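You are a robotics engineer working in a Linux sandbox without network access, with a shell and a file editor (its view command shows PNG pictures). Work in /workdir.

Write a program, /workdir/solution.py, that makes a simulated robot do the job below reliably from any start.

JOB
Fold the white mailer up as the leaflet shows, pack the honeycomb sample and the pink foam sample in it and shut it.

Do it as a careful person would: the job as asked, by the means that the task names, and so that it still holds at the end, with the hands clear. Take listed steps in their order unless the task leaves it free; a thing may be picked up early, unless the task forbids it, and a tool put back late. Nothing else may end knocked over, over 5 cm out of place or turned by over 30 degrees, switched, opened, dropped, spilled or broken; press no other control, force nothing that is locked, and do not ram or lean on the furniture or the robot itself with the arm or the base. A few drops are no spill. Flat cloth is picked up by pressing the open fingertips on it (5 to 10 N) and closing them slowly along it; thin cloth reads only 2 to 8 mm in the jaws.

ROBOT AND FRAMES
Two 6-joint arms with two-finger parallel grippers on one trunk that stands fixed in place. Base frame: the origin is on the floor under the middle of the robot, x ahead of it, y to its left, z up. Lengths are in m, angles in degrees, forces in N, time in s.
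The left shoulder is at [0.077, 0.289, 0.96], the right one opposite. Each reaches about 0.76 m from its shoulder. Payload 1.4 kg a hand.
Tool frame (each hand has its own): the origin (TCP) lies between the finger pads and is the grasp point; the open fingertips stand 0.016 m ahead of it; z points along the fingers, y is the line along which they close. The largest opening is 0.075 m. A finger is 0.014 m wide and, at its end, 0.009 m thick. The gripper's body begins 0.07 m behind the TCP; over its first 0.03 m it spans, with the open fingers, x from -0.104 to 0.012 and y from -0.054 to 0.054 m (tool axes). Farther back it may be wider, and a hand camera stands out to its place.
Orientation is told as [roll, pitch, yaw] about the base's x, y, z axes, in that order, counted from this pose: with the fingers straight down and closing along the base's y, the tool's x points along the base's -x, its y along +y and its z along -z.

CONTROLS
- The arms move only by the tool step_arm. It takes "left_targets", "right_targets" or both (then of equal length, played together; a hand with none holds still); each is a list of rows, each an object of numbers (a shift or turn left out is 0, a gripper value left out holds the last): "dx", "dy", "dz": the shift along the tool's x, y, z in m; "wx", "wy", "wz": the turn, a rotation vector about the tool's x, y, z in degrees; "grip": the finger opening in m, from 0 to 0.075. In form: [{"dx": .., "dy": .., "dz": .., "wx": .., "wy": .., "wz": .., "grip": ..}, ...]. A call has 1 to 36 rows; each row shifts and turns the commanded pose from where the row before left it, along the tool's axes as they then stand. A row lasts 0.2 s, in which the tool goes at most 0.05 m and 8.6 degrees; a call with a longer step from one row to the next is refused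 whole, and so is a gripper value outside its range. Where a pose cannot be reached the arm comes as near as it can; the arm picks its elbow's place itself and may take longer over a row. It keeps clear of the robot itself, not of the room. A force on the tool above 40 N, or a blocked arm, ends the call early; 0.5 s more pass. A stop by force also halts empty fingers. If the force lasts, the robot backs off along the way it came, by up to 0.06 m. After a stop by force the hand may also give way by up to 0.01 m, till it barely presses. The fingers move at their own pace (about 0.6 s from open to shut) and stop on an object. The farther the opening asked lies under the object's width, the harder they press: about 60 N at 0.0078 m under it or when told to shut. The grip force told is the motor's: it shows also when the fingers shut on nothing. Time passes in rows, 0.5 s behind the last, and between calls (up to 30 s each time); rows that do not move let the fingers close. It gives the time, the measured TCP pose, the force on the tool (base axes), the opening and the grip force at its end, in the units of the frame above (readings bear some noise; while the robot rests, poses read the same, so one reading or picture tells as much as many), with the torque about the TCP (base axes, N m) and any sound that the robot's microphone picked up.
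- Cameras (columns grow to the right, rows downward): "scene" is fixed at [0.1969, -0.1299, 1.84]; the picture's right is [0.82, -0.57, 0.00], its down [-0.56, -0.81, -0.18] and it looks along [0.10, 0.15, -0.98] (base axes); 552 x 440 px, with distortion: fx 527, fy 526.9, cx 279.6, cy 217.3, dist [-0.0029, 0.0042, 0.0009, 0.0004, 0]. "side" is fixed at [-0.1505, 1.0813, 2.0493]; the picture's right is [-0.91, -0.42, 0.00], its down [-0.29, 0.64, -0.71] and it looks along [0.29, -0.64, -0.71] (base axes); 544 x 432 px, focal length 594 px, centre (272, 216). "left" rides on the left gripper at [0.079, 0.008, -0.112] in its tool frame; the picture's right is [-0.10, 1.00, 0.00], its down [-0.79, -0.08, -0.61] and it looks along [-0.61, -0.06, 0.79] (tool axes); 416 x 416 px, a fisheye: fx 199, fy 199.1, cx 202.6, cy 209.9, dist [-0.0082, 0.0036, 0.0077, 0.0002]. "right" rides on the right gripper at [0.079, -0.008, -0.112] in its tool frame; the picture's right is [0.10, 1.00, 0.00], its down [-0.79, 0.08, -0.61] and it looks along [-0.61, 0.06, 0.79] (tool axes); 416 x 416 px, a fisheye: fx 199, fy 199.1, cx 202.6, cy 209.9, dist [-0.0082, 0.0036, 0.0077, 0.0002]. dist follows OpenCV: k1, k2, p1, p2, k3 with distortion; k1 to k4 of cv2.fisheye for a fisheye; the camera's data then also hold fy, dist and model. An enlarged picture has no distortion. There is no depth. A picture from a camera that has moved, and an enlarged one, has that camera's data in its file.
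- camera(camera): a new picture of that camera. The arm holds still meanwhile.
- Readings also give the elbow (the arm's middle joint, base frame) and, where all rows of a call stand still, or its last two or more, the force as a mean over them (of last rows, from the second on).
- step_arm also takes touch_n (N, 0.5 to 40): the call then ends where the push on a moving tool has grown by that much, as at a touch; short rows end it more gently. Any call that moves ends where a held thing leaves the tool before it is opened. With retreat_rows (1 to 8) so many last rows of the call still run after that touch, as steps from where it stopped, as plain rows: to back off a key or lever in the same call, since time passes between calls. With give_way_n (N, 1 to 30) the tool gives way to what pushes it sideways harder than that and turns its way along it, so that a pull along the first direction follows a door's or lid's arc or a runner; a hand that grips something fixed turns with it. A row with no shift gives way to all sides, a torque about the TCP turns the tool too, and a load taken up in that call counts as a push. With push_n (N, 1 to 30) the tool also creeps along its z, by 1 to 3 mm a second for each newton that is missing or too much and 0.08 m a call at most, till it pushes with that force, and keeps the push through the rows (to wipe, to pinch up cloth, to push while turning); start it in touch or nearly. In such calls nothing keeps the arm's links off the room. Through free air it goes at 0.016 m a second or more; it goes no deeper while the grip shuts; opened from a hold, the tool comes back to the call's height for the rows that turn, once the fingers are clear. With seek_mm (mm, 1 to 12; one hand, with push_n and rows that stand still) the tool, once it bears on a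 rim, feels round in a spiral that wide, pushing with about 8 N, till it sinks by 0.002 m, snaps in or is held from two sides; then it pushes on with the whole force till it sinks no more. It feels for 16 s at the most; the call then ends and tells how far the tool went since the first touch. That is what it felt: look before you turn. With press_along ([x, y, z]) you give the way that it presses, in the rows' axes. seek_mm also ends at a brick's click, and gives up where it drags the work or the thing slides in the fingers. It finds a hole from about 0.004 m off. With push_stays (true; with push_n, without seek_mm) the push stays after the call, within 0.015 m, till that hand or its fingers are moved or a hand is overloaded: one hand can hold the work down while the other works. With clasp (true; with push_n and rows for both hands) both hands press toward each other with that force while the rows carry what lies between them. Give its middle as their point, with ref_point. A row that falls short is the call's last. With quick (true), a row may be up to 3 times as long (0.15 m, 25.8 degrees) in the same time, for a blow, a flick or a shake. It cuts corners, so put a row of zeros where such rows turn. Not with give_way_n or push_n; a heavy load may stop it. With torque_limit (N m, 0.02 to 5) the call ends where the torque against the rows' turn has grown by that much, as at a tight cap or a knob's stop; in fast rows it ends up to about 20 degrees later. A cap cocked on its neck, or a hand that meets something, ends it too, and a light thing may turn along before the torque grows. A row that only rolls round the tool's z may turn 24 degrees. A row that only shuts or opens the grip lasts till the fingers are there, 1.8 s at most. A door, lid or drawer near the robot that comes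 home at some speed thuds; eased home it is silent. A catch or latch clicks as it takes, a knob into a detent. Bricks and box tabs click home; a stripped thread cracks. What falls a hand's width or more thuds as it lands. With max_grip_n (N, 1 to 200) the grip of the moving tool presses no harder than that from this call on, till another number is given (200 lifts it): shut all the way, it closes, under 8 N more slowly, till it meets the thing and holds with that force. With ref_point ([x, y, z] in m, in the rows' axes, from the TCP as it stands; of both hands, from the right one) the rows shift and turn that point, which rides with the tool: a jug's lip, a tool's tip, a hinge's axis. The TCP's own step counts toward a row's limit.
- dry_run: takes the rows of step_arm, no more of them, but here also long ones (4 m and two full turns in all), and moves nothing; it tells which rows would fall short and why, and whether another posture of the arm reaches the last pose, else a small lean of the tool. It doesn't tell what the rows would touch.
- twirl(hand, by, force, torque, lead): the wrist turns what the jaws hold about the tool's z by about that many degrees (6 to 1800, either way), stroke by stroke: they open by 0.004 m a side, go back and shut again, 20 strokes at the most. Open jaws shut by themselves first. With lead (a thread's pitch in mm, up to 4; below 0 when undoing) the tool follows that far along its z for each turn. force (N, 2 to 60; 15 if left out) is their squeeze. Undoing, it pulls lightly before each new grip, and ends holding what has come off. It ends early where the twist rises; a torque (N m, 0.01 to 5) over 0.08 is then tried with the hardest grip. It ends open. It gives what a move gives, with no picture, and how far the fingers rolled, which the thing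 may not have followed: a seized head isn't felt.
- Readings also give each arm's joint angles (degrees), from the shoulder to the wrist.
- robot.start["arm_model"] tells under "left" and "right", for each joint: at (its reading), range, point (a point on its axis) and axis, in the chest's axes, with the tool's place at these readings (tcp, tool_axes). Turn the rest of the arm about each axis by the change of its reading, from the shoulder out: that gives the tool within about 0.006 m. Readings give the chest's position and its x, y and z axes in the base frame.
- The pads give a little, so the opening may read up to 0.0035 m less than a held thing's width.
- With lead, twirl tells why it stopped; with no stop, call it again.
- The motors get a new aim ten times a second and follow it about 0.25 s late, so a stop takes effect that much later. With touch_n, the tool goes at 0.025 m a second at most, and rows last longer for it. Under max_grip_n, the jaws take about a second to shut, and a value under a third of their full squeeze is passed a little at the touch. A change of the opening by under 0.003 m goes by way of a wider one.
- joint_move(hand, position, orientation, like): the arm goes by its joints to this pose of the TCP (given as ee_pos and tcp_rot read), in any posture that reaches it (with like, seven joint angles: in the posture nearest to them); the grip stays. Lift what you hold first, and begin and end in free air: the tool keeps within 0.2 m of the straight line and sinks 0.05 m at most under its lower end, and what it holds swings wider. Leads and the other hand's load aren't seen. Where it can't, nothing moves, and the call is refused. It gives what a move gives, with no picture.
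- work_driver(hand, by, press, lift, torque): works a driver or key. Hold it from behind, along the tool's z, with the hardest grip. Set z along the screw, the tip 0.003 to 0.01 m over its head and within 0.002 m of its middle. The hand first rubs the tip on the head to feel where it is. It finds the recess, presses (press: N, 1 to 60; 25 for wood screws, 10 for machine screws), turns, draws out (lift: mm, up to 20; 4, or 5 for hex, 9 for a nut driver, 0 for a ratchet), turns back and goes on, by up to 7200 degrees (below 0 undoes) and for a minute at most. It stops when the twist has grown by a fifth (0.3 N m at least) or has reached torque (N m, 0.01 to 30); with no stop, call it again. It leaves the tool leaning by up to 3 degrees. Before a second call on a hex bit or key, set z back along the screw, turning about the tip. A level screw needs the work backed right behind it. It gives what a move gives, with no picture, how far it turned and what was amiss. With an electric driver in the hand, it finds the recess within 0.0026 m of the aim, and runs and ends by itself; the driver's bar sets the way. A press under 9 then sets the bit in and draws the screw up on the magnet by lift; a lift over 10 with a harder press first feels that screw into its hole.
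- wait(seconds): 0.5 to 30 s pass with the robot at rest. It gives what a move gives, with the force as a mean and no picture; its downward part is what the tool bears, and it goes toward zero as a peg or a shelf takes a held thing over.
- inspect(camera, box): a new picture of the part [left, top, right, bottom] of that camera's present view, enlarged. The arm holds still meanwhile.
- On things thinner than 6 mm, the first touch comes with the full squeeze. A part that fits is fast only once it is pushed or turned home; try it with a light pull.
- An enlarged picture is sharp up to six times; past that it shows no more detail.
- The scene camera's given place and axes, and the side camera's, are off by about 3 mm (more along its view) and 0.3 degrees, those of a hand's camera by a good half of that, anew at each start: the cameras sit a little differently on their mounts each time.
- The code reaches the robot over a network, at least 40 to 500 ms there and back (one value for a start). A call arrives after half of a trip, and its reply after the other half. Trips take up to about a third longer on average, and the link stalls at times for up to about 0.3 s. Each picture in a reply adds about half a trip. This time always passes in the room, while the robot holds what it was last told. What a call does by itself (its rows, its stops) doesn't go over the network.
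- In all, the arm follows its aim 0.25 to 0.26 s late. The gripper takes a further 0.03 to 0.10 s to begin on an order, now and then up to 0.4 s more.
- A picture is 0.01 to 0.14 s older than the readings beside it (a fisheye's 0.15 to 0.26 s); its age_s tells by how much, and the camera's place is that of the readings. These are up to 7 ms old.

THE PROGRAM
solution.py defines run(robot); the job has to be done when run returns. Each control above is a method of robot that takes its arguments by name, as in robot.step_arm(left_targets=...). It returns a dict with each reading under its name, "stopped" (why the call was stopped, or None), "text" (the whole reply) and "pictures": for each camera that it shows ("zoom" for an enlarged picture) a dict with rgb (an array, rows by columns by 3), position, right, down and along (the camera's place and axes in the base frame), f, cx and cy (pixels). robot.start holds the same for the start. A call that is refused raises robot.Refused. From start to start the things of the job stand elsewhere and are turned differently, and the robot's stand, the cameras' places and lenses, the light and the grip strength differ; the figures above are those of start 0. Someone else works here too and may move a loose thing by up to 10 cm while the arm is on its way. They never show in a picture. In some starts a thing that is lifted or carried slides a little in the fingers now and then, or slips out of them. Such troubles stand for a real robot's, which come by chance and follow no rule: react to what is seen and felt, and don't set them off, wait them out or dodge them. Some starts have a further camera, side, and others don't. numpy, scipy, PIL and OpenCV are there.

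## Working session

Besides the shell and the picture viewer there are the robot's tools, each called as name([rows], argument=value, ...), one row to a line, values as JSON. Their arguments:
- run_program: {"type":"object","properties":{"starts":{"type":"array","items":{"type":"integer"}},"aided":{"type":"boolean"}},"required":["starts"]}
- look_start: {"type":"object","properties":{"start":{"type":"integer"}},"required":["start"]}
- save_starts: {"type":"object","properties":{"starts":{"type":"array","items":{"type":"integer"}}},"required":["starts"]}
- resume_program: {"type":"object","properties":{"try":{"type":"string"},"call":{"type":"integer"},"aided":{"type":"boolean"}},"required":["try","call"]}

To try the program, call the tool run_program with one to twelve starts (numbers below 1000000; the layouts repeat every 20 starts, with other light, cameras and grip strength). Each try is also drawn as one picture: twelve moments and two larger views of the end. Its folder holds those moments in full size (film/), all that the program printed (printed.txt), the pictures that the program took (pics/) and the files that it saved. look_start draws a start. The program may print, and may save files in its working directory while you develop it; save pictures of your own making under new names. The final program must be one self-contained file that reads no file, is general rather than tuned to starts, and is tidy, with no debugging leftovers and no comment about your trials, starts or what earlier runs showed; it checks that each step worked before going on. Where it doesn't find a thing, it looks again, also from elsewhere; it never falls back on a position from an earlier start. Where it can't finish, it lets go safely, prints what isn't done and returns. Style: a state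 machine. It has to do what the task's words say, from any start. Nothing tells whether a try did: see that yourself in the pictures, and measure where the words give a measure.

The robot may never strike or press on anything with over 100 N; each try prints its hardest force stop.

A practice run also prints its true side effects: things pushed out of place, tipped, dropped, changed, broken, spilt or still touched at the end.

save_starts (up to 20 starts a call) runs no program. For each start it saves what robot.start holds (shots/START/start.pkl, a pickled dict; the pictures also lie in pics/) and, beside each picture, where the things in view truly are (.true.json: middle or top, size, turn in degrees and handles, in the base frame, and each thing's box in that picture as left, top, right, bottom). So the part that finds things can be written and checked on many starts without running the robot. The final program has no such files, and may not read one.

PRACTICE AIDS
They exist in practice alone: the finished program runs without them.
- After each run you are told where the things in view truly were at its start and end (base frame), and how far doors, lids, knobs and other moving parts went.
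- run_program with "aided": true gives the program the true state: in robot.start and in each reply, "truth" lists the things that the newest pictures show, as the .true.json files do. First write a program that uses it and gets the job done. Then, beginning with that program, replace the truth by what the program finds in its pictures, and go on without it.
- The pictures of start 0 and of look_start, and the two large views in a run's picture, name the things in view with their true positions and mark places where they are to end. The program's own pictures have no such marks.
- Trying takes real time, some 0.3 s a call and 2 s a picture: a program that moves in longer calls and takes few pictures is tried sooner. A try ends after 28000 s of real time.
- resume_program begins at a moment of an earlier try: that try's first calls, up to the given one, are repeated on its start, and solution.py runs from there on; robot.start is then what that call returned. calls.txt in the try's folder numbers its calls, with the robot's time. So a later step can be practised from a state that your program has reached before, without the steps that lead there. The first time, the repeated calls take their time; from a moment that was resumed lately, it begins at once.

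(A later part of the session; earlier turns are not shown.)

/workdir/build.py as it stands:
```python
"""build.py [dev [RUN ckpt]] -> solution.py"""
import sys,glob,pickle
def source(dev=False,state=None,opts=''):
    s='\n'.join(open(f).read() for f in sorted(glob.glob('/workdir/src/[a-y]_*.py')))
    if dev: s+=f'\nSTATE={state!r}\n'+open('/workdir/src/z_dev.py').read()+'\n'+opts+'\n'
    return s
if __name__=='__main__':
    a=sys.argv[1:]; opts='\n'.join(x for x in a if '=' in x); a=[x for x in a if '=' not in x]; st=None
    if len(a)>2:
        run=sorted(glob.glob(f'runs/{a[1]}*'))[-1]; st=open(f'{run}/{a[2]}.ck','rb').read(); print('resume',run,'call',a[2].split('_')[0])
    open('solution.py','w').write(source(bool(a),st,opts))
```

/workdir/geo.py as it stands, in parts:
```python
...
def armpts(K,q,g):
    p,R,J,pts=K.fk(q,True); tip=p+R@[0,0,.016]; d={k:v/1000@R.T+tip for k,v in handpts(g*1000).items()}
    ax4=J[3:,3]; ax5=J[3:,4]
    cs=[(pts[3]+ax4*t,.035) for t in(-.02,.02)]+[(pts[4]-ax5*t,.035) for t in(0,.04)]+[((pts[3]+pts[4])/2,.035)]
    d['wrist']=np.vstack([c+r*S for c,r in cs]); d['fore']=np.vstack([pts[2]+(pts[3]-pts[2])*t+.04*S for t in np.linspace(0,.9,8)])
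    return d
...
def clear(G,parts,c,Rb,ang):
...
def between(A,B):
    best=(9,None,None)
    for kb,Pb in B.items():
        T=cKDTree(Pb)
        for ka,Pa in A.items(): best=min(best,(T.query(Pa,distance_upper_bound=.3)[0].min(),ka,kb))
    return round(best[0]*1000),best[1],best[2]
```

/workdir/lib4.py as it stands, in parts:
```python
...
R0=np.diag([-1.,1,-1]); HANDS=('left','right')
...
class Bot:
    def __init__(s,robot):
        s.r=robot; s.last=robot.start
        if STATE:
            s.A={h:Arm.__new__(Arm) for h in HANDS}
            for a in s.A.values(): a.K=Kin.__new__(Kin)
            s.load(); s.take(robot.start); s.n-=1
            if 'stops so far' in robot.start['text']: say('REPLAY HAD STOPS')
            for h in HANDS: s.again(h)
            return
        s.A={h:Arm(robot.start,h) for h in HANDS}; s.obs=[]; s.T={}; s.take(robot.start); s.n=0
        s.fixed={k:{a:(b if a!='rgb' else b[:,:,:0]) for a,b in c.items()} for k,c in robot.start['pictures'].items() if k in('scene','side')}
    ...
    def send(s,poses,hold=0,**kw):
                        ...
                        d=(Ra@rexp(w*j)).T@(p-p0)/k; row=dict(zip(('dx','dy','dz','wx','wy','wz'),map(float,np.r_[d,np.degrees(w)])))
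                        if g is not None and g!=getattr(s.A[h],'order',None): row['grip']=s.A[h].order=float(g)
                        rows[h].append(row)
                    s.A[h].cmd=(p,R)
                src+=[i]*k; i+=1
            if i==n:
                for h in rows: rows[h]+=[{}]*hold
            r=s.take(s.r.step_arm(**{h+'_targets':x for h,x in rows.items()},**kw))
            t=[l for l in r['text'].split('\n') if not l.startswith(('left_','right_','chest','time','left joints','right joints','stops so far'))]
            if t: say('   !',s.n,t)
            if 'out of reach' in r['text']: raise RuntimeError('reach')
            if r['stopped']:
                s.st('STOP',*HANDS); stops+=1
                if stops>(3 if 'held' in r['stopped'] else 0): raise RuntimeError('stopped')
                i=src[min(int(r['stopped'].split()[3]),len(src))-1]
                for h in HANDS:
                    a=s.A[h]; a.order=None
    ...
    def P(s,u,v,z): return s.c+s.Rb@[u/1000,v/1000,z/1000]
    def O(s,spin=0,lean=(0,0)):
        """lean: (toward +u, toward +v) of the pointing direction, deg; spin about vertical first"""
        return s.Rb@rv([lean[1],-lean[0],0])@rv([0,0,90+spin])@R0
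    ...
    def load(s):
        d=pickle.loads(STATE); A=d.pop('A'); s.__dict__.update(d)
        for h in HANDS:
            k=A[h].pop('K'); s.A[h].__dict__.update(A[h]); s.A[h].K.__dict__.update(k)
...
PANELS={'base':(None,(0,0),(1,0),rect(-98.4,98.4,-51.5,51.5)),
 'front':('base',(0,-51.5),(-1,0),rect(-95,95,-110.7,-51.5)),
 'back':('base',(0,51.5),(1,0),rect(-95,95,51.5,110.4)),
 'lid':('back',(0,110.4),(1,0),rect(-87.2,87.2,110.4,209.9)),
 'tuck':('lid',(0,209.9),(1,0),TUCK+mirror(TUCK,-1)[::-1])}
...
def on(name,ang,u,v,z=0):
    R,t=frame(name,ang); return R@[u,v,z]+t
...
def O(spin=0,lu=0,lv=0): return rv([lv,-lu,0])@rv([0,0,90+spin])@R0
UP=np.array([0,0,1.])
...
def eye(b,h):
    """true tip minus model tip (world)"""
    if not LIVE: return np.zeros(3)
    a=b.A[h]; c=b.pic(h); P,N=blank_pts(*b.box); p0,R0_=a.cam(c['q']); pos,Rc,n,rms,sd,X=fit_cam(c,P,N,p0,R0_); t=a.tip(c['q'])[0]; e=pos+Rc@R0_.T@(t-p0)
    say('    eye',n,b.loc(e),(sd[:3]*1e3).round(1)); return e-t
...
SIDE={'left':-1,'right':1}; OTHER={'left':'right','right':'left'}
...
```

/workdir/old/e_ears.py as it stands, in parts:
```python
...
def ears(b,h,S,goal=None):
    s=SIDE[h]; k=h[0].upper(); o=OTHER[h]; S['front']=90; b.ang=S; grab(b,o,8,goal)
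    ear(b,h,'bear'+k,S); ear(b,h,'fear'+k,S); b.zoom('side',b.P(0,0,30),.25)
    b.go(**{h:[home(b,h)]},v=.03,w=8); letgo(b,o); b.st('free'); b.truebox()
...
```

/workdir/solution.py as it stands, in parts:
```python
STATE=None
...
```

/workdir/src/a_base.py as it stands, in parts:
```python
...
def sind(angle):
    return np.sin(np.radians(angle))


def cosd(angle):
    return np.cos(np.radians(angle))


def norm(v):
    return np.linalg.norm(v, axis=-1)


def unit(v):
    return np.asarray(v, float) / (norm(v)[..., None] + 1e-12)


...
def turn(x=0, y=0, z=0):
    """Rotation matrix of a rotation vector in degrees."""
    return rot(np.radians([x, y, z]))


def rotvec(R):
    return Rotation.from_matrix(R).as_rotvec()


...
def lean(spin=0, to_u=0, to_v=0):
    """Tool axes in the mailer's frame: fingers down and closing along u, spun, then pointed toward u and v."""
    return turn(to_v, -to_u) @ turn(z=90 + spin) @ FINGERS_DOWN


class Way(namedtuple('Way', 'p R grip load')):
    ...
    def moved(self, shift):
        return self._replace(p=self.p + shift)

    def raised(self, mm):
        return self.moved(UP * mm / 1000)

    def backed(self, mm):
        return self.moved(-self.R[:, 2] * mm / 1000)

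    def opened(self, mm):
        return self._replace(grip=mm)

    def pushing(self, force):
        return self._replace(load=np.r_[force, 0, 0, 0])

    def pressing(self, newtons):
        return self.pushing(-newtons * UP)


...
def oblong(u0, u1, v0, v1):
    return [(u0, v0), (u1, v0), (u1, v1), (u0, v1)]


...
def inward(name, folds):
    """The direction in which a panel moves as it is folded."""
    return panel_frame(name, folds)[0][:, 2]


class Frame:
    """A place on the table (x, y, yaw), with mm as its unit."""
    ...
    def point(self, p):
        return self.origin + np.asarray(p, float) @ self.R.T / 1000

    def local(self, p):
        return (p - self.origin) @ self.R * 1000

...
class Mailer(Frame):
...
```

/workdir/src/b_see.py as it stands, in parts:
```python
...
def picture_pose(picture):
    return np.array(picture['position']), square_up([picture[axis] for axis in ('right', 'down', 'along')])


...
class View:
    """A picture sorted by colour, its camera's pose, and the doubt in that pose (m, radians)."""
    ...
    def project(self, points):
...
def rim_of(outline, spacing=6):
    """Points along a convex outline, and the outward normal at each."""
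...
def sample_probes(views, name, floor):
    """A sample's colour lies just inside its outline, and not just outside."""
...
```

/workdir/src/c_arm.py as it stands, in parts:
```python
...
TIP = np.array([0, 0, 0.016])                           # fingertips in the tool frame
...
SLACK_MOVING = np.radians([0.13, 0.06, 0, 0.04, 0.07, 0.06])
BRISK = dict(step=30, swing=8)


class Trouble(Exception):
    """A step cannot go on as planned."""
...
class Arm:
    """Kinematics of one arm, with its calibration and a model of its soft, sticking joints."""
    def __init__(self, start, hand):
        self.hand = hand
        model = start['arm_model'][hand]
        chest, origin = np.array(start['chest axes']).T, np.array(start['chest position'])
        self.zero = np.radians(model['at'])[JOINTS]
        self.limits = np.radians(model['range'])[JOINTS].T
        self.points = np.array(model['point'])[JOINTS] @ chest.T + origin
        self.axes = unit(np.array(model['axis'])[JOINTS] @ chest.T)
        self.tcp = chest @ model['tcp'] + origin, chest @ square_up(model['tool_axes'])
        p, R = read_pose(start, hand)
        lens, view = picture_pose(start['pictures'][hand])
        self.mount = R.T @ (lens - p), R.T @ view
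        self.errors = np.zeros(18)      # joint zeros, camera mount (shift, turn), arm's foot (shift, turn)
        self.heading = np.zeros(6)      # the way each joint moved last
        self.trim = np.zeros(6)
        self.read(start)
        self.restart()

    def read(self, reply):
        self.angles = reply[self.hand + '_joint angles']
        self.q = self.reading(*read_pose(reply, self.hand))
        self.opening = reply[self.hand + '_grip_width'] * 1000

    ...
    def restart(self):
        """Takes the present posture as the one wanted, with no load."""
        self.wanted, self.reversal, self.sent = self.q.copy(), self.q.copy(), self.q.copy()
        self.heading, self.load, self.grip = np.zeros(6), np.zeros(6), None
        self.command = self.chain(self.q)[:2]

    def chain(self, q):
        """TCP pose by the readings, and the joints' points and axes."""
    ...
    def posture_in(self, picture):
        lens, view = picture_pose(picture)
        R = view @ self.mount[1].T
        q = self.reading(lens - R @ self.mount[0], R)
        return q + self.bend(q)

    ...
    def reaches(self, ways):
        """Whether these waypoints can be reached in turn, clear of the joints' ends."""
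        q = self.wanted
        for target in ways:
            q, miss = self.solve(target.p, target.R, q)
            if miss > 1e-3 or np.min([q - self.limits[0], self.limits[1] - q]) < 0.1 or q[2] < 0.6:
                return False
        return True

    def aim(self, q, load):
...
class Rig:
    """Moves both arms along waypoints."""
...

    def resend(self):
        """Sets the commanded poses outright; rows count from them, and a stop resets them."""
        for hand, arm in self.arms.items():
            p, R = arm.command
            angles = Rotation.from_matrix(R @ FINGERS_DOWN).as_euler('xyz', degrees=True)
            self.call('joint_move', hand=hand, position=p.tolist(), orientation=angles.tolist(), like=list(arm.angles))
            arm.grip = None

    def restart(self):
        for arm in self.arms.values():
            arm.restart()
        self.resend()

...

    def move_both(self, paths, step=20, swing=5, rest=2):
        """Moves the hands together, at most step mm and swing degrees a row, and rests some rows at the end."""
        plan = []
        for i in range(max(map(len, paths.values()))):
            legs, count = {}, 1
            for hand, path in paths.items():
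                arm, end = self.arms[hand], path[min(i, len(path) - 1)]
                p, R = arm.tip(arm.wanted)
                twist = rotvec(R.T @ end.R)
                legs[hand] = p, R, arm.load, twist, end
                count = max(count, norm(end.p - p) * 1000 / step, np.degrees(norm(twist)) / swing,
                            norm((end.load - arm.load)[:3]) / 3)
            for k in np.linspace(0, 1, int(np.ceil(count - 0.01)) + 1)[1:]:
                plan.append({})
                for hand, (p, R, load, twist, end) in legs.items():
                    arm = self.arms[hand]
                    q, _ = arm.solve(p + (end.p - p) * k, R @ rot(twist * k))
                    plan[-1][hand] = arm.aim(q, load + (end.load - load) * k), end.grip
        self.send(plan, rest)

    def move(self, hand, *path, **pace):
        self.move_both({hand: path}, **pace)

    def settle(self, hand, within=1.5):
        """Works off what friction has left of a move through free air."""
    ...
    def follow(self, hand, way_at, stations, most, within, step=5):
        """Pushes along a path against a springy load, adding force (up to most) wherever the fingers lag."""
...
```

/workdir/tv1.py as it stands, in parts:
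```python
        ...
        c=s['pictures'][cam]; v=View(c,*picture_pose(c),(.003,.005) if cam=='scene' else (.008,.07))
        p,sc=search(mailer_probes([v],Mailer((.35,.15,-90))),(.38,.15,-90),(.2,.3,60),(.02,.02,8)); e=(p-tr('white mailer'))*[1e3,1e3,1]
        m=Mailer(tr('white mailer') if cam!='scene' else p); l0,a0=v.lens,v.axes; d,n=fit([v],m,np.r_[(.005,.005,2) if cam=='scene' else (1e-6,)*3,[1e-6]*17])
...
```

```bash
cd /workdir && python - <<'E'
s=open('src/c_arm.py').read()
s=s.replace('''BRISK = dict(step=30, swing=8)
''','''HAND_TIPS = np.array([(79, 0, -128), (-85, 35, -105), (-85, -35, -105), (-45, 0, -200)]) / 1000   # camera, body, wrist
TRUNK_CORNER = 0.169, 0.845                             # x and z within which the hands may not be sent
BRISK = dict(step=30, swing=8)
''')
s=s.replace('''        """Whether these waypoints can be reached in turn, clear of the joints' ends."""
        q = self.wanted
        for target in ways:
            q, miss = self.solve(target.p, target.R, q)
            if miss > 1e-3 or np.min([q - self.limits[0], self.limits[1] - q]) < 0.1 or q[2] < 0.6:
                return False
        return True
''','''        """Whether these waypoints can be reached in turn, clear of the joints' ends and of the trunk."""
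        q = self.wanted
        for target in ways:
            q, miss = self.solve(target.p, target.R, q)
            off_trunk = ((target.p + HAND_TIPS @ target.R.T)[:, ::2] - TRUNK_CORNER).max(1).min()
            if miss > 1e-3 or np.min([q - self.limits[0], self.limits[1] - q]) < 0.1 or q[2] < 0.6 or off_trunk < 0.03:
                return False
        return True
''')
s=s.replace('''    def resend(self):
''','''    def grip(self, hand, mm, newtons=200):
        self.call('step_arm', max_grip_n=newtons, **{hand + '_targets': [{'grip': mm / 1000}] + [{}] * 5})
        self.arms[hand].grip = mm

    def resend(self):
''')
open('src/c_arm.py','w').write(s)
E
cat > src/d_eyes.py <<'E'
# ---------------------------------------------------------------- the cameras

ERROR_SIZES = np.array([0.03] * 6 + [0.002] * 3 + [0.003] * 3 + [0.002] * 3 + [0.004] * 3)
FIXED = np.zeros(3 + len(PANELS))


class Eyes:
    """Takes pictures, and calibrates arms and cameras on the flat blank."""

    def __init__(self, rig):
        self.rig = rig
        self.scene = rig.robot.start['pictures']['scene']
        self.scene_shift, self.scene_turn = np.zeros(3), np.eye(3)
        self.rounds = []

    def hand(self, hand):
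        arm = self.rig.arms[hand]
        picture = self.rig.call('camera', camera=hand)['pictures'][hand]
        doubt = (0.008, 0.07) if not self.rounds else (0.001 + 0.0005 * norm(arm.load[:3]), 0.006)
        return View(picture, *arm.lens(arm.posture_in(picture), arm.errors), doubt)

    def overhead(self, centre=None, radius=0.26):
        """The scene camera's whole picture, or an enlarged part round a point."""
        if centre is None:
            picture = self.rig.call('camera', camera='scene')['pictures']['scene']
        else:
            whole = View(self.scene, *picture_pose(self.scene), (0, 0))
            half = radius / norm(centre - whole.lens) * self.scene['f']
            corners = np.clip(whole.project(centre) + [[-half], [half]], 0, self.scene['rgb'].shape[1::-1])
            picture = self.rig.call('inspect', camera='scene', box=corners.ravel().astype(int).tolist())['pictures']['zoom']
        lens, axes = picture_pose(picture)
        doubt = (0.004, 0.006) if not self.rounds else (0.001, 0.0005)
        return View(picture, lens + self.scene_shift, self.scene_turn @ axes, doubt)

    def sight(self, hand, blank):
        """The arm's posture and its camera's pose in the blank's frame, or None if the blank is not seen well."""
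        view = self.hand(hand)
        view.doubt = np.repeat((0.008, 0.03 if self.rounds else 0.07), 3)
        _, (points,) = fit([view], blank, FIXED, rounds=11)
        if points < 80:
            return None
        return hand, self.rig.arms[hand].posture_in(view.picture), blank.local(view.lens), blank.R.T @ view.axes

    def calibrate(self, blank, sightings):
        """Fits the arms' errors and the blank's place to these and earlier sightings. Returns whether they agree."""
        rounds, arms = self.rounds + [(blank.pose, sightings)], self.rig.arms

        def unpack(x):
            errors = x[:36].reshape(2, 18) * ERROR_SIZES
            errors[:, 16] += 0.02 * x[36]       # the trunk leans under both arms alike
            places = [Frame(pose + shift * [0.01, 0.01, 1]) for (pose, _), shift in zip(rounds, x[37:].reshape(-1, 3))]
            return dict(zip(HANDS, errors)), places

        def misses(x):
            errors, places = unpack(x)
            rows = [x]
            for place, (_, seen) in zip(places, rounds):
                for hand, posture, lens, axes in seen:
                    p, R = arms[hand].lens(posture, errors[hand])
                    twist = rotvec(place.R @ axes @ R.T)
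                    lever = R @ arms[hand].mount[1].T @ (TIP - arms[hand].mount[0])
                    rows += [(place.point(lens) - p + np.cross(twist, lever)) / 0.0005, twist / 0.002]
            return np.concatenate(rows)

        result = least_squares(misses, np.zeros(37 + 3 * len(rounds)), loss='soft_l1', f_scale=2, ftol=1e-4)
        if np.percentile(np.abs(result.fun[len(result.x):]), 90) > 4:
            return False
        errors, places = unpack(result.x)
        for hand, arm in arms.items():
            arm.errors = errors[hand]
        blank.place(places[-1].pose)
        self.rounds = rounds
        return True

    def align_scene(self, blank):
        view = self.overhead(blank.point((0, 70, 0)))
        view.doubt = np.repeat((0.004, 0.008), 3)
        _, (points,) = fit([view], blank, FIXED)
        if points > 60:
            lens, axes = picture_pose(view.picture)
            self.scene_shift, self.scene_turn = view.lens - lens, view.axes @ axes.T

    def measure(self, box, unsure):
        raise NotImplementedError

E
cat > src/e_job.py <<'E'
# ---------------------------------------------------------------- the job

PLACE_FOR_SIDES = 0.38, 0.19, -85       # x, y and yaw at which both arms reach all that they need to
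PLACE_FOR_PACKING = 0.38, 0.10, -85
PLACE_FOR_CLOSING = 0.40, 0.13, -85
CREASE_TIME = 12                        # s for which a fold is held so that it sets
LOOKOUTS = {'left': [(0.30, 0.42, 0.95), (0.30, 0.24, 0.98), (0.33, 0.10, 0.98)],
            'right': [(0.27, -0.17, 0.95), (0.33, -0.13, 0.99), (0.24, -0.23, 0.98)]}
SIGHTING_POSES = {                      # u, v, z, spin, to_u, to_v
    'left': [(-180, 60, 120, -40, -10, -10), (-50, 130, 50, -80, 20, 10), (-10, -10, 80, 60, 0, 30),
             (-190, -10, 120, 90, 50, 0), (-170, 10, 80, 70, 40, 30), (-30, -50, 120, 40, -10, 30),
             (-20, 130, 120, -70, -10, 10), (-80, 150, 80, -80, 60, 30)],
    'right': [(220, -30, 120, -10, -10, -10), (180, 70, 50, -10, -60, 30), (150, 130, 50, 50, -30, 30),
              (100, -50, 120, 90, 10, 20), (180, -40, 120, 90, -60, 10), (80, 10, 60, 30, 10, 30),
              (60, -20, 80, -50, -20, 30), (170, 30, 50, -60, -40, -10)]}
STACK = {'honeycomb': 2.8, 'foam': 20.8}    # height of each sample's underside in the mailer
CLOSING = [(0, 61, 0, 0.02), (3, 75, 0.06, 0.06), (7, 90, 0.14, 0.1), (12, 100, 0.28, 0.13), (19, 103, 0.32, 0.15),
           (26, 103, 0.2, 0.15), (33, 103, 0.14, 0.16), (41, 110, 0.12, 0.17), (48, 116, 0.12, 0.18),
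           (54, 116, 0.13, 0.18), (60, 113, 0.15, 0.17), (66, 108, 0.2, 0.15)]  # lid, tuck, and their moments


def near(pose, place, mm, degrees):
    return norm(pose[:2] - place[:2]) < mm / 1000 and abs(pose[2] - place[2]) < degrees


def sample_rim(pose, margin=0):
    half_u, half_v = SAMPLE_HALF + margin
    return Frame(pose).point(rim_of(oblong(-half_u, half_u, -half_v, half_v), 12)[0])


def blank_covers(place, points, margin):
    u, v, _ = Frame(place).local(points).T
    flaps = (np.abs(u) < 225 + margin) & (np.abs(v) < 55 + margin)
    return (flaps | (np.abs(u) < 143 + margin) & (np.abs(v - 77) < 188 + margin)).any()


class Hands:
    """The moves that the states share."""

    def __init__(self, robot):
        self.rig = Rig(robot)
        self.arms, self.move = self.rig.arms, self.rig.move
        self.eyes = Eyes(self.rig)
        self.box = Mailer((0.35, 0.18, -81))
        self.folds = self.box.folds
        self.table_end = -0.25

    def look(self, **expected):
        """Measures the mailer anew; the folds that were worked on are given with the angles expected."""
        self.folds.update(expected)
        self.rig.wait(0.5)
        self.eyes.measure(self.box, list(expected))

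    def home(self, *hands):
        self.rig.move_both({hand: [self.box.way((SIDE[hand] * 230, -10, 130), lean(0, -SIDE[hand] * 25, 5), 0)]
                            for hand in hands}, **BRISK)

    def press(self, hand, spot, force):
        self.move(hand, spot.raised(55), spot.raised(6), **BRISK)
        self.move(hand, spot.pressing(3), spot.pushing(self.box.R @ force), step=8)

    def unpress(self, hand, spot):
        self.move(hand, spot.pressing(3), spot.raised(2), spot.raised(30), **BRISK)

    def drag(self, place):
        """Slides the blank with a fingertip on each side flap."""
        def fingers(pose):
            return {hand: Frame(pose).way((s * 128, 25, 4), lean(-s * 50, -s * 25, 0), 0) for hand, s in SIDE.items()}
        way_left = place - self.box.pose
        count = int(max(norm(way_left[:2]) / 0.008, abs(way_left[2]) / 3)) + 1
        stations = [fingers(self.box.pose + way_left * k / count) for k in range(count + 2)]
        self.rig.move_both({hand: [w.raised(66), w.raised(11)] for hand, w in stations[0].items()}, **BRISK)
        self.rig.move_both({hand: [w.raised(2), w.pressing(9)] for hand, w in stations[0].items()}, step=8)
        self.rig.move_both({hand: [a[hand].pushing(4.5 * unit(b[hand].p - a[hand].p) - 9 * UP)
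                                   for a, b in zip(stations, stations[1:])] for hand in HANDS})
        ends = {hand: way(self.arms[hand].tip()[0], w.R) for hand, w in stations[count].items()}
        self.rig.move_both({hand: [w.pressing(7), w.raised(4), w.raised(50)] for hand, w in ends.items()})
        self.box.place(place)
        self.home(*HANDS)
        self.look()

    def meet_edge(self, hand, spot, along, force):
        """Sets the shut fingers down at a spot beside a cut edge and slides them against it."""
        arm, start = self.arms[hand], spot.moved(-0.005 * along)
        down = 4 * UP * (spot.p[2] < TABLE + 0.001)
        self.move(hand, start.raised(50), start.raised(16), **BRISK)
        self.move(hand, start.raised(5), step=3)
        self.rig.settle(hand, 1)
        self.move(hand, start.raised(-1), start.raised(-1).pushing(-down), step=4)
        for _ in range(5):
            before = arm.tip()[0]
            self.move(hand, way(before + 0.002 * along, spot.R).pushing(force * along - 0.875 * down), step=2)
            if (arm.tip()[0] - before) @ along < 0.001:
                if (spot.p - arm.tip()[0]) @ along < 0.001:
                    break
                force += 1.5
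        return arm.tip()[0]

    def lift_by_edge(self, hand, panel, point, hinge, folds_at, axes_at, angles, forces):
        """Swings a flat panel up by friction: the fingers press its cut edge toward the hinge and go along the arc.
        The forces are for meeting the edge, for holding on to it and for lifting."""
        box, (meet, hold, lift) = self.box, forces

        def edge(angle):
            return on(panel, folds_at(angle), *point, -0.5)

        def at(angle, share=1):
            force = hold * unit(hinge - edge(angle)) + inward(panel, folds_at(angle)) * interp(angle, [0, 14], [0, lift])
            return box.way(edge(angle) + offset, axes_at(angle), 0, force * share)
        first, last = angles
        along = unit((hinge - edge(first)) * [1, 1, 0])
        spot = edge(first) - 7 * along - UP * min(edge(first)[2], 10)
        offset = box.local(self.meet_edge(hand, box.way(spot, axes_at(first), 0), box.R @ along, meet)) - edge(first)
        self.move(hand, *(at(a) for a in np.r_[first:first + 18:3, first + 18:last:5, last]))
        self.move(hand, *(at(a, interp(a, [45, 80], [0, 0.8])) for a in range(last - 10, 34, -10)))
        return at(40, 0)

    def front_grip(self, hand, angle=90, grip=0):
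        u, R = (55, lean(90, -30, 0)) if hand == 'right' else (-50, lean(-90, 28, 0))
        return self.box.way(on('front', {'front': angle}, u, -82), turn(x=90 - angle) @ R, grip)

    def hold_front(self, hand, place=None, angle=90, gap=45):
        """Pinches the front wall, carries the mailer to a place and holds it down."""
        around = self.front_grip(hand, min(self.folds['front'], 90), gap)
        self.move(hand, around.backed(70), **BRISK)
        self.rig.settle(hand, 3)
        self.move(hand, around, step=12)
        self.move(hand, around.opened(12), self.front_grip(hand, angle), step=2, rest=3)
        if not 0.5 < self.arms[hand].opening < 6:
            raise Trouble('the front wall is not in the jaws')
        if place is not None:
            self.box.place(place)
            self.move(hand, self.front_grip(hand, angle).pressing(1), step=10, swing=3)
            self.rig.settle(hand)
        self.move(hand, self.front_grip(hand, angle).pressing(9))
        self.folds['front'] = angle
        self.home(OTHER[hand])
        self.look()

    def let_go(self, hand, gap, back):
        """Eases off, opens the jaws and draws them back from what they held."""
        arm = self.arms[hand]
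        held = way(*arm.tip(arm.wanted))
        self.move(hand, held, held.opened(gap), rest=3)
        self.move(hand, held.backed(back))
        self.home(hand)

    def bring_to(self, place, mm=25, degrees=6):
        if not near(self.box.pose, place, mm, degrees):
            hand = 'left' if self.box.pose[1] > 0.1 else 'right'
            self.hold_front(hand, place, gap=32)
            self.let_go(hand, 30, 70)
            self.look()

    def riding(self, hand):
        """A function that moves the mailer's model along with the hand that holds it."""
        (p0, R0), pose = self.arms[hand].tip(), self.box.pose

        def ride():
            p, R = self.arms[hand].tip()
            spin = np.degrees(rotvec(R @ R0.T)[2])
            self.box.place([*(p[:2] + turn(z=spin)[:2, :2] @ (pose[:2] - p0[:2])), pose[2] + spin])
        return ride

    def roll_inner_wall(self, hand):
        """Stands the side flap up and, with the jaws astride it, rolls its inner wall over the ears."""
        s, box = SIDE[hand], self.box
        mirror = np.array([-s, 1, 1])

        def axes(slant):
            return turn(y=s * slant) @ lean(0, 0, 28)

        def at(roll):
            slant, top = interp(roll, [0, 60, 120], [40, 30, 0]), min(90, roll * 0.85)
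            back = np.array([-cosd(roll), 0, sind(roll)])
            touch = (np.array([-98.4 + 6.8 * sind(top), -10, 60.2 + 6.8 * cosd(top)])
                     + 20 * np.array([sind(roll), 0, cosd(roll)]) + back * interp(roll, [0, 50], [6, 1.4]))
            force = -unit(back + UP * interp(roll, [0, 60, 120], [0, 0.3, 1])) * interp(roll, [0, 20, 100], [2, 4, 4.5])
            return box.way((touch - 21 * np.array([cosd(slant), 0, sind(slant)])) * mirror, axes(slant), 42, force * mirror)
        self.move(hand, *(box.way((s * u, -10, z), axes(slant), 0) for u, z, slant in (
            (235, 45, 35), (195, 50, 35), (160, 70, 40), (130, 88, 45), (114, 92, 45))))
        self.move(hand, *(at(roll) for roll in range(0, 121, 10)), step=5)
        self.rig.wait(8)

    def side_grip(self, hand, z, grip=None, push=0, u=95):
        return self.box.way((SIDE[hand] * u, -12 + interp(z, [20, 48], [0, 2]), z), lean(0, 0, 28), grip,
                            (0, 0.3 * push, -push))

    def latch(self, hand):
        """Squeezes the rolled wall and strokes it down till its tab clicks into the slot."""
        clicks = self.rig.clicks
        self.move(hand, self.side_grip(hand, 40, 34, 2, 91), self.side_grip(hand, 24, 34, 2, 91), step=4)
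        for squeeze in (8.3, 9.2, 7.3):
            self.move(hand, self.side_grip(hand, 24))
            self.move(hand, self.side_grip(hand, 24, squeeze), rest=5)
            for z, push in ((22, 5), (20, 9), (18, 12), (15, 14)):
                if self.rig.clicks == clicks:
                    self.move(hand, self.side_grip(hand, z, None, push), step=2)
            self.move(hand, self.side_grip(hand, 19, None, 3))
            self.move(hand, self.side_grip(hand, 20, 22), rest=3)
            if self.rig.clicks > clicks:
                break
        self.move(hand, self.side_grip(hand, 24))
        return self.rig.clicks > clicks

    def find_sample(self, name):
        """Looks for a sample on the table, from one place after another."""
        for lookout in LOOKOUTS['right']:
            self.move('right', way(lookout, FINGERS_DOWN, 75), rest=5, **BRISK)
            self.views = [self.eyes.hand('right'), self.eyes.overhead()]
            pose, score = max((search(sample_probes([view], name, 0), (0.42, 0, 0), (0.27, 0.47, 89), (0.015, 0.015, 15))
                               for view in self.views), key=lambda found: found[1])
            if score > 0.42 and self.table_seen(sample_rim(pose, 20)).mean() > 0.35:
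                return pose
        raise Trouble(f'the {name} sample is not to be seen')

    def table_seen(self, points):
        return np.max([view.read(view.maps['table'], view.project(points)) for view in self.views], 0) > 0.5

    @staticmethod
    def sample_grip(pose, floor, grasp):
        spin, slant = grasp
        return Frame(pose + [0, 0, spin]).way((0, 0, floor + 5), lean(90, -slant, 0))

    def choose_grasp(self, pose, goal, floor):
        """A spin and slant with which the right hand can take a sample up and set it down, keeping over the table."""
        for slant in (20, 10, 30, 40):
            for spin in (0, 180):
                ends = self.sample_grip(pose, 0, (spin, slant)), self.sample_grip(goal, floor, (0, slant))
                bulk = np.vstack([end.p + HAND_TIPS @ end.R.T for end in ends])
                if (((bulk[:, 0] < 0.3) | (bulk[:, 1] > self.table_end + 0.02)).all()
                        and self.arms['right'].reaches([ends[0].raised(80), ends[0], ends[1].raised(70), ends[1]])):
                    return spin, slant
        return None

    def carry(self, name, pose, goal, floor):
        """Takes a sample to a goal, unless it turns out to have been moved or slips out of the jaws."""
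        arm, grasp = self.arms['right'], self.choose_grasp(pose, goal, floor)
        self.move('right', self.sample_grip(pose, 0, grasp).opened(75).raised(110), **BRISK)
        self.move('right', self.sample_grip(pose, 0, grasp).raised(45), rest=5)
        seen, score = search(sample_probes([self.eyes.hand('right')], name, 0), pose, (0.03, 0.03, 20), (0.006, 0.006, 6))
        take, put = self.sample_grip(seen, 0, grasp), self.sample_grip(goal, floor, (0, grasp[1]))
        if score > 0.35 and near(seen, pose, 20, 15):
            self.move('right', take.raised(25))
            self.rig.settle('right')
            self.move('right', take, step=6)
            self.rig.settle('right')
            self.rig.grip('right', 0, 15)
            high = 85 if floor else 30
            path = take.raised(high), put.raised(high - floor), put
            for target in path:
                if 46 < arm.opening < 60:
                    self.move('right', target, step=15 if target is not put else 6)
                    self.rig.settle('right', 2)
            self.rig.grip('right', 63)
        self.move('right', way(*arm.tip(arm.wanted)).raised(90), step=10, rest=5)

    def set_aside(self, name, pose, unfit):
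        """Moves a sample to the nearest free part of the table from which it can be packed."""
        goals = [np.array([x, y, yaw]) for x in np.arange(0.28, 0.53, 0.02) for y in np.arange(-0.34, -0.05, 0.02)
                 for yaw in (-180, -150, -120, -90)]
        for goal in sorted(goals, key=lambda goal: norm(goal[:2] - pose[:2])):
            room = np.vstack([sample_rim(goal, margin) for margin in (-15, 10, 35)])
            free = self.table_seen(room) | (np.abs(Frame(pose).local(room)[:, :2]) < SAMPLE_HALF + 18).all(1)
            if (free.all() and not unfit(goal) and self.choose_grasp(pose, goal, 0)
                    and self.choose_grasp(goal, np.array(PLACE_FOR_PACKING), 3)):
                return self.carry(name, pose, goal, 0)
        raise Trouble(f'there is no free place for the {name} sample')


class Job(Hands):
    """Each state either finds its step done and names the next state, or works on the step and names itself."""

    def survey(self):
        """Clears the view and finds the flat blank."""
        self.rig.restart()
        p, R = self.arms['right'].tip()
        self.move('right', way([min(p[0], 0.23) if p[1] < -0.25 else p[0], p[1], max(p[2], 0.95)], R), **BRISK)
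        self.move('right', way([0.23, -0.17, 0.95], FINGERS_DOWN), **BRISK)
        for lookout in LOOKOUTS['left']:
            self.move('left', way(lookout, FINGERS_DOWN), rest=5, **BRISK)
            self.views = [self.eyes.overhead(), self.eyes.hand('left'), self.eyes.hand('right')]
            for view in self.views:
                pose, score = search(mailer_probes([view], self.box), (0.38, 0.15, -90), (0.2, 0.3, 64), (0.02, 0.02, 8))
                if score > 0.5:
                    self.box.place(pose)
                    self.place_for_walls = np.array([np.clip(pose[0], 0.315, 0.38), 0.18, -81])
                    return 'calibrate rough'
        return 'survey'

    def calibrate(self, kind):
        """Shows the blank to each hand's camera from several poses."""
        count, clearance = (4, 20) if kind == 'rough' else (8, 0)
        stage, sightings = Frame(self.place_for_walls), []
        park = {hand: [stage.way((s * 250, -10, 150), lean(0, -s * 20, 5), 0)] for hand, s in SIDE.items()}
        self.rig.move_both(park, **BRISK)
        for hand in HANDS:
            for pose in SIGHTING_POSES[hand][:count]:
                self.move(hand, stage.way(pose[:3], lean(*pose[3:])).raised(clearance), rest=5, **BRISK)
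                sightings.append(self.eyes.sight(hand, self.box))
            self.move(hand, *park[hand], **BRISK)
        sightings = [sighting for sighting in sightings if sighting]
        if len(sightings) < 2 * count - 2 or not self.eyes.calibrate(self.box, sightings):
            return 'survey'
        self.eyes.align_scene(self.box)
        return 'make_room honeycomb' if kind == 'rough' else 'lift_back'

    def make_room(self, name):
        """Sets a sample aside if the blank or the hands need its place."""
        def in_the_way(pose):
            rim = sample_rim(pose)
            return (any(blank_covers(place, rim, 30) for place in (self.place_for_walls, PLACE_FOR_SIDES))
                    or any(blank_covers(place, rim, 3) for place in np.linspace(self.box.pose, self.place_for_walls, 5)))
        pose = self.find_sample(name)
        strip = np.array([[(x, y, TABLE) for x in np.arange(0.33, 0.55, 0.02)] for y in np.arange(-0.1, -0.6, -0.01)])
        self.table_end = strip[self.table_seen(strip).mean(1) > 0.4, 0, 1].min(initial=-0.2)
        if not in_the_way(pose):
            return 'make_room foam' if name == 'honeycomb' else 'place_blank'
        self.set_aside(name, pose, in_the_way)
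        return f'make_room {name}'

    def place_blank(self):
        if near(self.box.pose, self.place_for_walls, 10, 2.5):
            return 'calibrate fine'
        self.drag(self.place_for_walls)
        return 'place_blank'

    def lift_back(self):
        """Breaks the back crease, so that the lid stays up at a slant."""
        if self.folds['back'] > 33:
            return 'tip_blank'
        if not near(self.box.pose, self.place_for_walls, 25, 6):
            self.drag(self.place_for_walls)
        hold = self.box.way((30, 5, 6), lean(70, -30, 28), 0)
        self.press('right', hold, (-2, 3, -14))
        self.look()
        first = max(self.folds['back'], 0)
        end = self.lift_by_edge(
            'left', 'left_wing', (-107, 197.6), np.array([-30, 51, 0]),
            lambda a: {'back': a, 'lid': interp(a - first, [0, 16, 100], [0, 11, 10]),
                       'left_wing': interp(a - first, [0, 12], [0, 3])},
            lambda a: lean(0, 0, interp(a, [0, 30, 70], [0, 5, 0])), (first, 90), (6, 6, 2.2))
        self.move('left', end.moved(self.box.R @ [0, 0.012, 0.015]), self.box.way((-150, 130, 170), lean()),
                  self.box.way((-190, 60, 170), lean()))
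        self.unpress('right', hold)
        self.move('right', self.box.way((150, -20, 110), lean(45, -30, 10)), **BRISK)
        self.home(*HANDS)
        self.look(back=42, base=0)
        return 'lift_back'

    def tip_blank(self):
        """Presses a back ear down, so that the blank rocks on to its lid and the front wall stands in the air."""
        box, back = self.box, self.folds['back']
        if self.folds['base'] + self.folds['front'] > 30:
            return 'fold_front'
        self.move('left', box.way((-150, 60, 110), lean()), **BRISK)
        self.move('left', *(box.way(on('left_back_ear', {'back': a}, -125, 92, 5), lean())
                            for a in (back + 20, back, back - 10, back - 20, 5)), step=10)
        self.move('left', box.way((-125, 92, 170), lean()), box.way((-200, 70, 170), lean(0, 15, 0)))
        self.home('left')
        self.look(base=back, back=back)
        return 'tip_blank'

    def fold_front(self):
        """Pinches the front wall, stands the base on the table again and folds the wall far over."""
        box, tilt, angle = self.box, self.folds['base'], self.folds['base'] + self.folds['front']
        if self.folds['front'] > 72:
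            return 'fold_back'
        if angle < 30:
            return 'tip_blank'

        def at(tilt, angle, grip=0, push=0, moment=0):
            crease = on('base', {'base': tilt}, 40, -51.5)
            tip = on('front', {'base': tilt, 'front': angle - tilt}, 40, -85.5)
            return box.way(tip, turn(x=90 - max(angle, 65)) @ lean(-90, 20), grip, -push * UP,
                           np.cross(crease - tip, -push * UP) / 1000 - [moment, 0, 0])
        around, pinched, low = at(tilt, angle, 60), max(angle, 65), max(tilt - 6, 0)
        around = around.moved(box.R @ turn(x=90 - pinched) @ [0, -0.005, 0])
        self.move('left', box.way((-170, -40, 190), lean(-30, 20, 10)), around.backed(75), **BRISK)
        self.move('left', around, step=10)
        self.move('left', at(max(tilt - 2, 0), (angle + pinched) / 2, 20), at(low, pinched, push=2), step=4, rest=3)
        if not 0.5 < self.arms['left'].opening < 6:
            raise Trouble('the front wall is not in the jaws')
        for share, step in ((0.25, 10), (0.5, 10), (0.75, 3), (1, 3)):
            self.move('left', at(low * (1 - share), pinched + (90 - pinched) * share, push=3, moment=0.25), step=step)
        self.move('left', *(at(0, a, push=4, moment=0.25) for a in range(95, 141, 5)))
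        self.rig.wait(CREASE_TIME)
        self.move('left', *(at(0, a, push=2) for a in range(140, 84, -5)))
        self.let_go('left', 30, 60)
        self.look(base=0, front=83, back=self.folds['back'])
        return 'fold_front'

    def fold_back(self):
        """Pushes the lid from behind till the back wall is folded far over."""
        box, first = self.box, self.folds['back']
        if first > 70:
            return 'fold_ears left'
        hold = box.way((146, 5, 6), lean(0, -35, 0), 0)
        self.press('right', hold, (0, 0, -14))
        self.look()

        def at(angle, gap=0):
            folds = {'back': angle, 'lid': interp(angle, [first, 95], [0, 12]), 'tuck': interp(angle, [first, 95], [0, 4])}
            touch = on('tuck', folds, 45, interp(angle, [70, 105], [264.5, 245]), -HALF_CARD)
            beside = 0, interp(angle, [30, 70, 100, 140], [3, 7, 7, 3]) + gap, interp(angle, [70, 90, 110, 140], [-16, -6, 0, 1])
            return box.way(touch + beside, lean(0, 0, interp(angle, [50, 90], [20, 0])), 0,
                           inward('tuck', folds) * interp(angle, [first, 95], [0, 1.6]))
        self.move('left', box.way((-170, 100, 230), lean(0, 10, 10)), box.way((-20, 170, 240), lean(0, 0, 15)),
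                  at(first, 15).raised(45), at(first, 15), **BRISK)
        self.move('left', *(at(a) for a in np.r_[first:136:5, 138]))
        self.rig.wait(CREASE_TIME)
        self.move('left', *(at(a, (130 - a) / 3).pushing((0, 0, 0)) for a in range(130, 69, -10)))
        self.move('left', box.way((20, 135, 215), lean(0, 0, 20)), box.way((-190, 125, 190), lean(0, 10, 15)), **BRISK)
        self.unpress('right', hold)
        self.home(*HANDS)
        self.look(back=81)
        return 'fold_back'

    def fold_ears(self, hand):
        """Folds this side's ears in with a fingertip, while the other hand holds the front wall."""
        box, s = self.box, SIDE[hand]
        walls = [wall for wall in ('back', 'front') if self.folds[f'{hand}_{wall}_ear'] < 58]
        if not walls:
            return 'fold_ears right' if hand == 'left' else 'fold_side left'
        self.hold_front(OTHER[hand], None if near(box.pose, PLACE_FOR_SIDES, 15, 4) else PLACE_FOR_SIDES)
        for wall in walls:
            ear, end, R = f'{hand}_{wall}_ear', 1 if wall == 'back' else -1, lean(-s * 60, -s * 30, 20)

            def at(angle, gap=0):
                folds = {ear: angle, 'front': 90,
                         'back': interp(angle, [0, 15, 60, 100, 140], [self.folds['back'], 92, 90, 84, 80])}
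                way_in = inward(ear, folds)
                tip = (on(ear, folds, s * 129, end * 65.5) - way_in * (9 + gap)) * [1, 1, 0] + 14 * UP
                axes = R if wall == 'back' else lean(-s * 60, -s * 30, interp(angle, [60, 130], [20, 3]))
                return box.way(tip, axes, 0, way_in * [1, 1, 0] * interp(angle, [0, 12], [0, 1.8]) * (gap == 0))
            first = max(self.folds[ear], 0)
            self.move(hand, box.way((s * 190, end * 72, 50), R, 0), box.way((s * 160, end * 72, 16), R), at(first, 10), **BRISK)
            self.move(hand, *(at(a) for a in np.r_[first:135:10, 140]), step=10)
            self.rig.wait(CREASE_TIME)
            self.move(hand, *(at(a, (140 - a) / 10) for a in range(130, 69, -10)), box.way((s * 150, end * 25, 30), R))
        self.home(hand)
        self.let_go(OTHER[hand], 40, 70)
        self.look(**{f'{hand}_{wall}_ear': 82 for wall in walls}, front=85, back=self.folds['back'])
        return f'fold_ears {hand}'

    def fold_side(self, hand):
        """Lifts a side flap, rolls it over the ears and latches it, while the other hand holds the mailer."""
        box, s, holder = self.box, SIDE[hand], OTHER[hand]
        outer, top, inner = (f'{hand}_{part}' for part in ('outer', 'top', 'inner'))
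        if self.folds[top] + self.folds[inner] > 170:
            return 'fold_side right' if hand == 'left' else 'pack honeycomb'
        self.bring_to(PLACE_FOR_SIDES)
        if holder == 'right':
            def lid_grip(angle, grip=0):
                return box.way(on('lid', {'back': angle}, 70, 155), turn(x=angle - 90) @ lean(90, -58, 0), grip)
            around = lid_grip(self.folds['back'] + self.folds['lid'] / 2, 55)
            self.move(holder, around.backed(110), **BRISK)
            self.move(holder, around, step=15)
            self.move(holder, around.opened(10), around.opened(0), rest=3)
            self.move(holder, around.opened(0).pressing(3), lid_grip(90).pressing(4), step=5)
            self.move(holder, lid_grip(90).pressing(9))
            self.look(back=88)
        else:
            self.move(holder, self.side_grip(holder, 30, 40).backed(70), **BRISK)
            self.move(holder, self.side_grip(holder, 30, 40), step=12)
            self.move(holder, self.side_grip(holder, 30, 0), rest=4)
            self.move(holder, self.side_grip(holder, 30).pressing(8))
            self.look()
        for _ in range(3):
            if on(inner, self.folds, s * 222, 0)[2] > 58:
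                break
            bent, first = dict(self.folds), max(self.folds[outer], 0)
            end = self.lift_by_edge(
                hand, inner, (s * 222, -22), np.array([s * 98.4, -22, 0]),
                lambda a: {outer: a} | {name: bent[name] + interp(a - first, [0, 14], [0, 6]) for name in (top, inner)},
                lambda a: lean(0, 0, interp(a, [10, 70], [0, 22])), (first, 85), (4, 3, 1.3))
            self.move(hand, end._replace(R=box.R @ lean(0, 0, 22)).moved(box.R @ [s * 0.03, 0, 0]))
            self.look(**{outer: 40, top: 3, inner: 0})
        else:
            raise Trouble('the side flap does not stay up')
        self.roll_inner_wall(hand)
        self.latch(hand)
        self.let_go(hand, 40, 70)
        self.let_go(holder, *((50, 110) if holder == 'right' else (40, 70)))
        self.look(**{outer: 90, top: 90, inner: 90}, back=87)
        return f'fold_side {hand}'

    def pack(self, name):
        """Lays a sample into the mailer."""
        self.bring_to(PLACE_FOR_PACKING, 12, 4)
        goal = np.array([*self.box.point((0, 5, 0))[:2], self.box.pose[2]])
        self.move('right', self.sample_grip(goal, 100, (0, 30)).opened(75), rest=5, **BRISK)
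        probes = sample_probes([self.eyes.hand('right')], name, STACK[name])
        _, score = search(probes, goal, (0.04, 0.024, 24), (0.006, 0.006, 6))
        self.home('right')
        if score > 0.35:
            return 'pack foam' if name == 'honeycomb' else 'fold_tuck'
        pose = self.find_sample(name)
        if self.choose_grasp(pose, goal, STACK[name]):
            self.carry(name, pose, goal, STACK[name])
        else:
            self.set_aside(name, pose, lambda pose: False)
        self.home('right')
        self.look()
        return f'pack {name}'

    def fold_tuck(self):
        """Twists the tuck over with the open jaws astride it."""
        box = self.box
        if self.folds['tuck'] > 50:
            return 'fold_wing right'
        self.hold_front('left', PLACE_FOR_CLOSING, 85, 32)
        first, back = max(self.folds['tuck'], 0), self.folds['back']

        def at(angle, grip=None, moment=0):
            R = turn(x=back - 90 + angle) @ lean(90, -interp(angle, [0, 60], [72, 86]), 0) @ turn(z=139)
            tip = on('tuck', {'back': back, 'tuck': angle}, 64, 209.9 + interp(angle, [0, 110], [29, 32]))
            return box.way(tip + 2.5 * R[:, 0], R, grip, (0, 10 * moment, 0), (moment, 0, 0))
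        self.move('right', at(first, 48).backed(80), at(first).backed(50), **BRISK)
        self.rig.settle('right', 3)
        self.move('right', at(first), step=15)
        self.move('right', at(first, 22), rest=3)
        self.move('right', *(at(a, moment=interp(a, [0, 15, 40, 110], [0, 0.22, 0.14, 0.2])) for a in np.r_[first + 5:116:5]),
                  swing=4)
        self.rig.wait(CREASE_TIME)
        self.move('right', *(at(a) for a in range(115, 66, -6)))
        self.let_go('right', 40, 60)
        self.let_go('left', 30, 70)
        self.look(tuck=60)
        return 'fold_tuck'

    def fold_wing(self, hand):
        """Sweeps a wing round with one finger and clamps it flat against the lid, so that it stays upright."""
        box, s, wing = self.box, SIDE[hand], f'{hand}_wing'
        if self.folds[wing] > 86:
            return 'fold_wing left' if hand == 'right' else 'shut_lid'
        self.hold_front(OTHER[hand], None if near(box.pose, PLACE_FOR_CLOSING, 15, 4) else PLACE_FOR_CLOSING, 90, 32)
        ride, upright = self.riding(OTHER[hand]), turn(x=self.folds['back'] - 90)

        def at(out, ahead, grip, force=(0, 0), spin=0):
            ride()
            R = upright @ turn(z=-s * spin) @ lean(90, 55 if hand == 'left' else -78, 0)
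            tip = on('lid', self.folds, s * (87.2 + out), 163, ahead) + R[:, 1] * np.sign(R[1, 1]) * (grip / 2 + 4.5)
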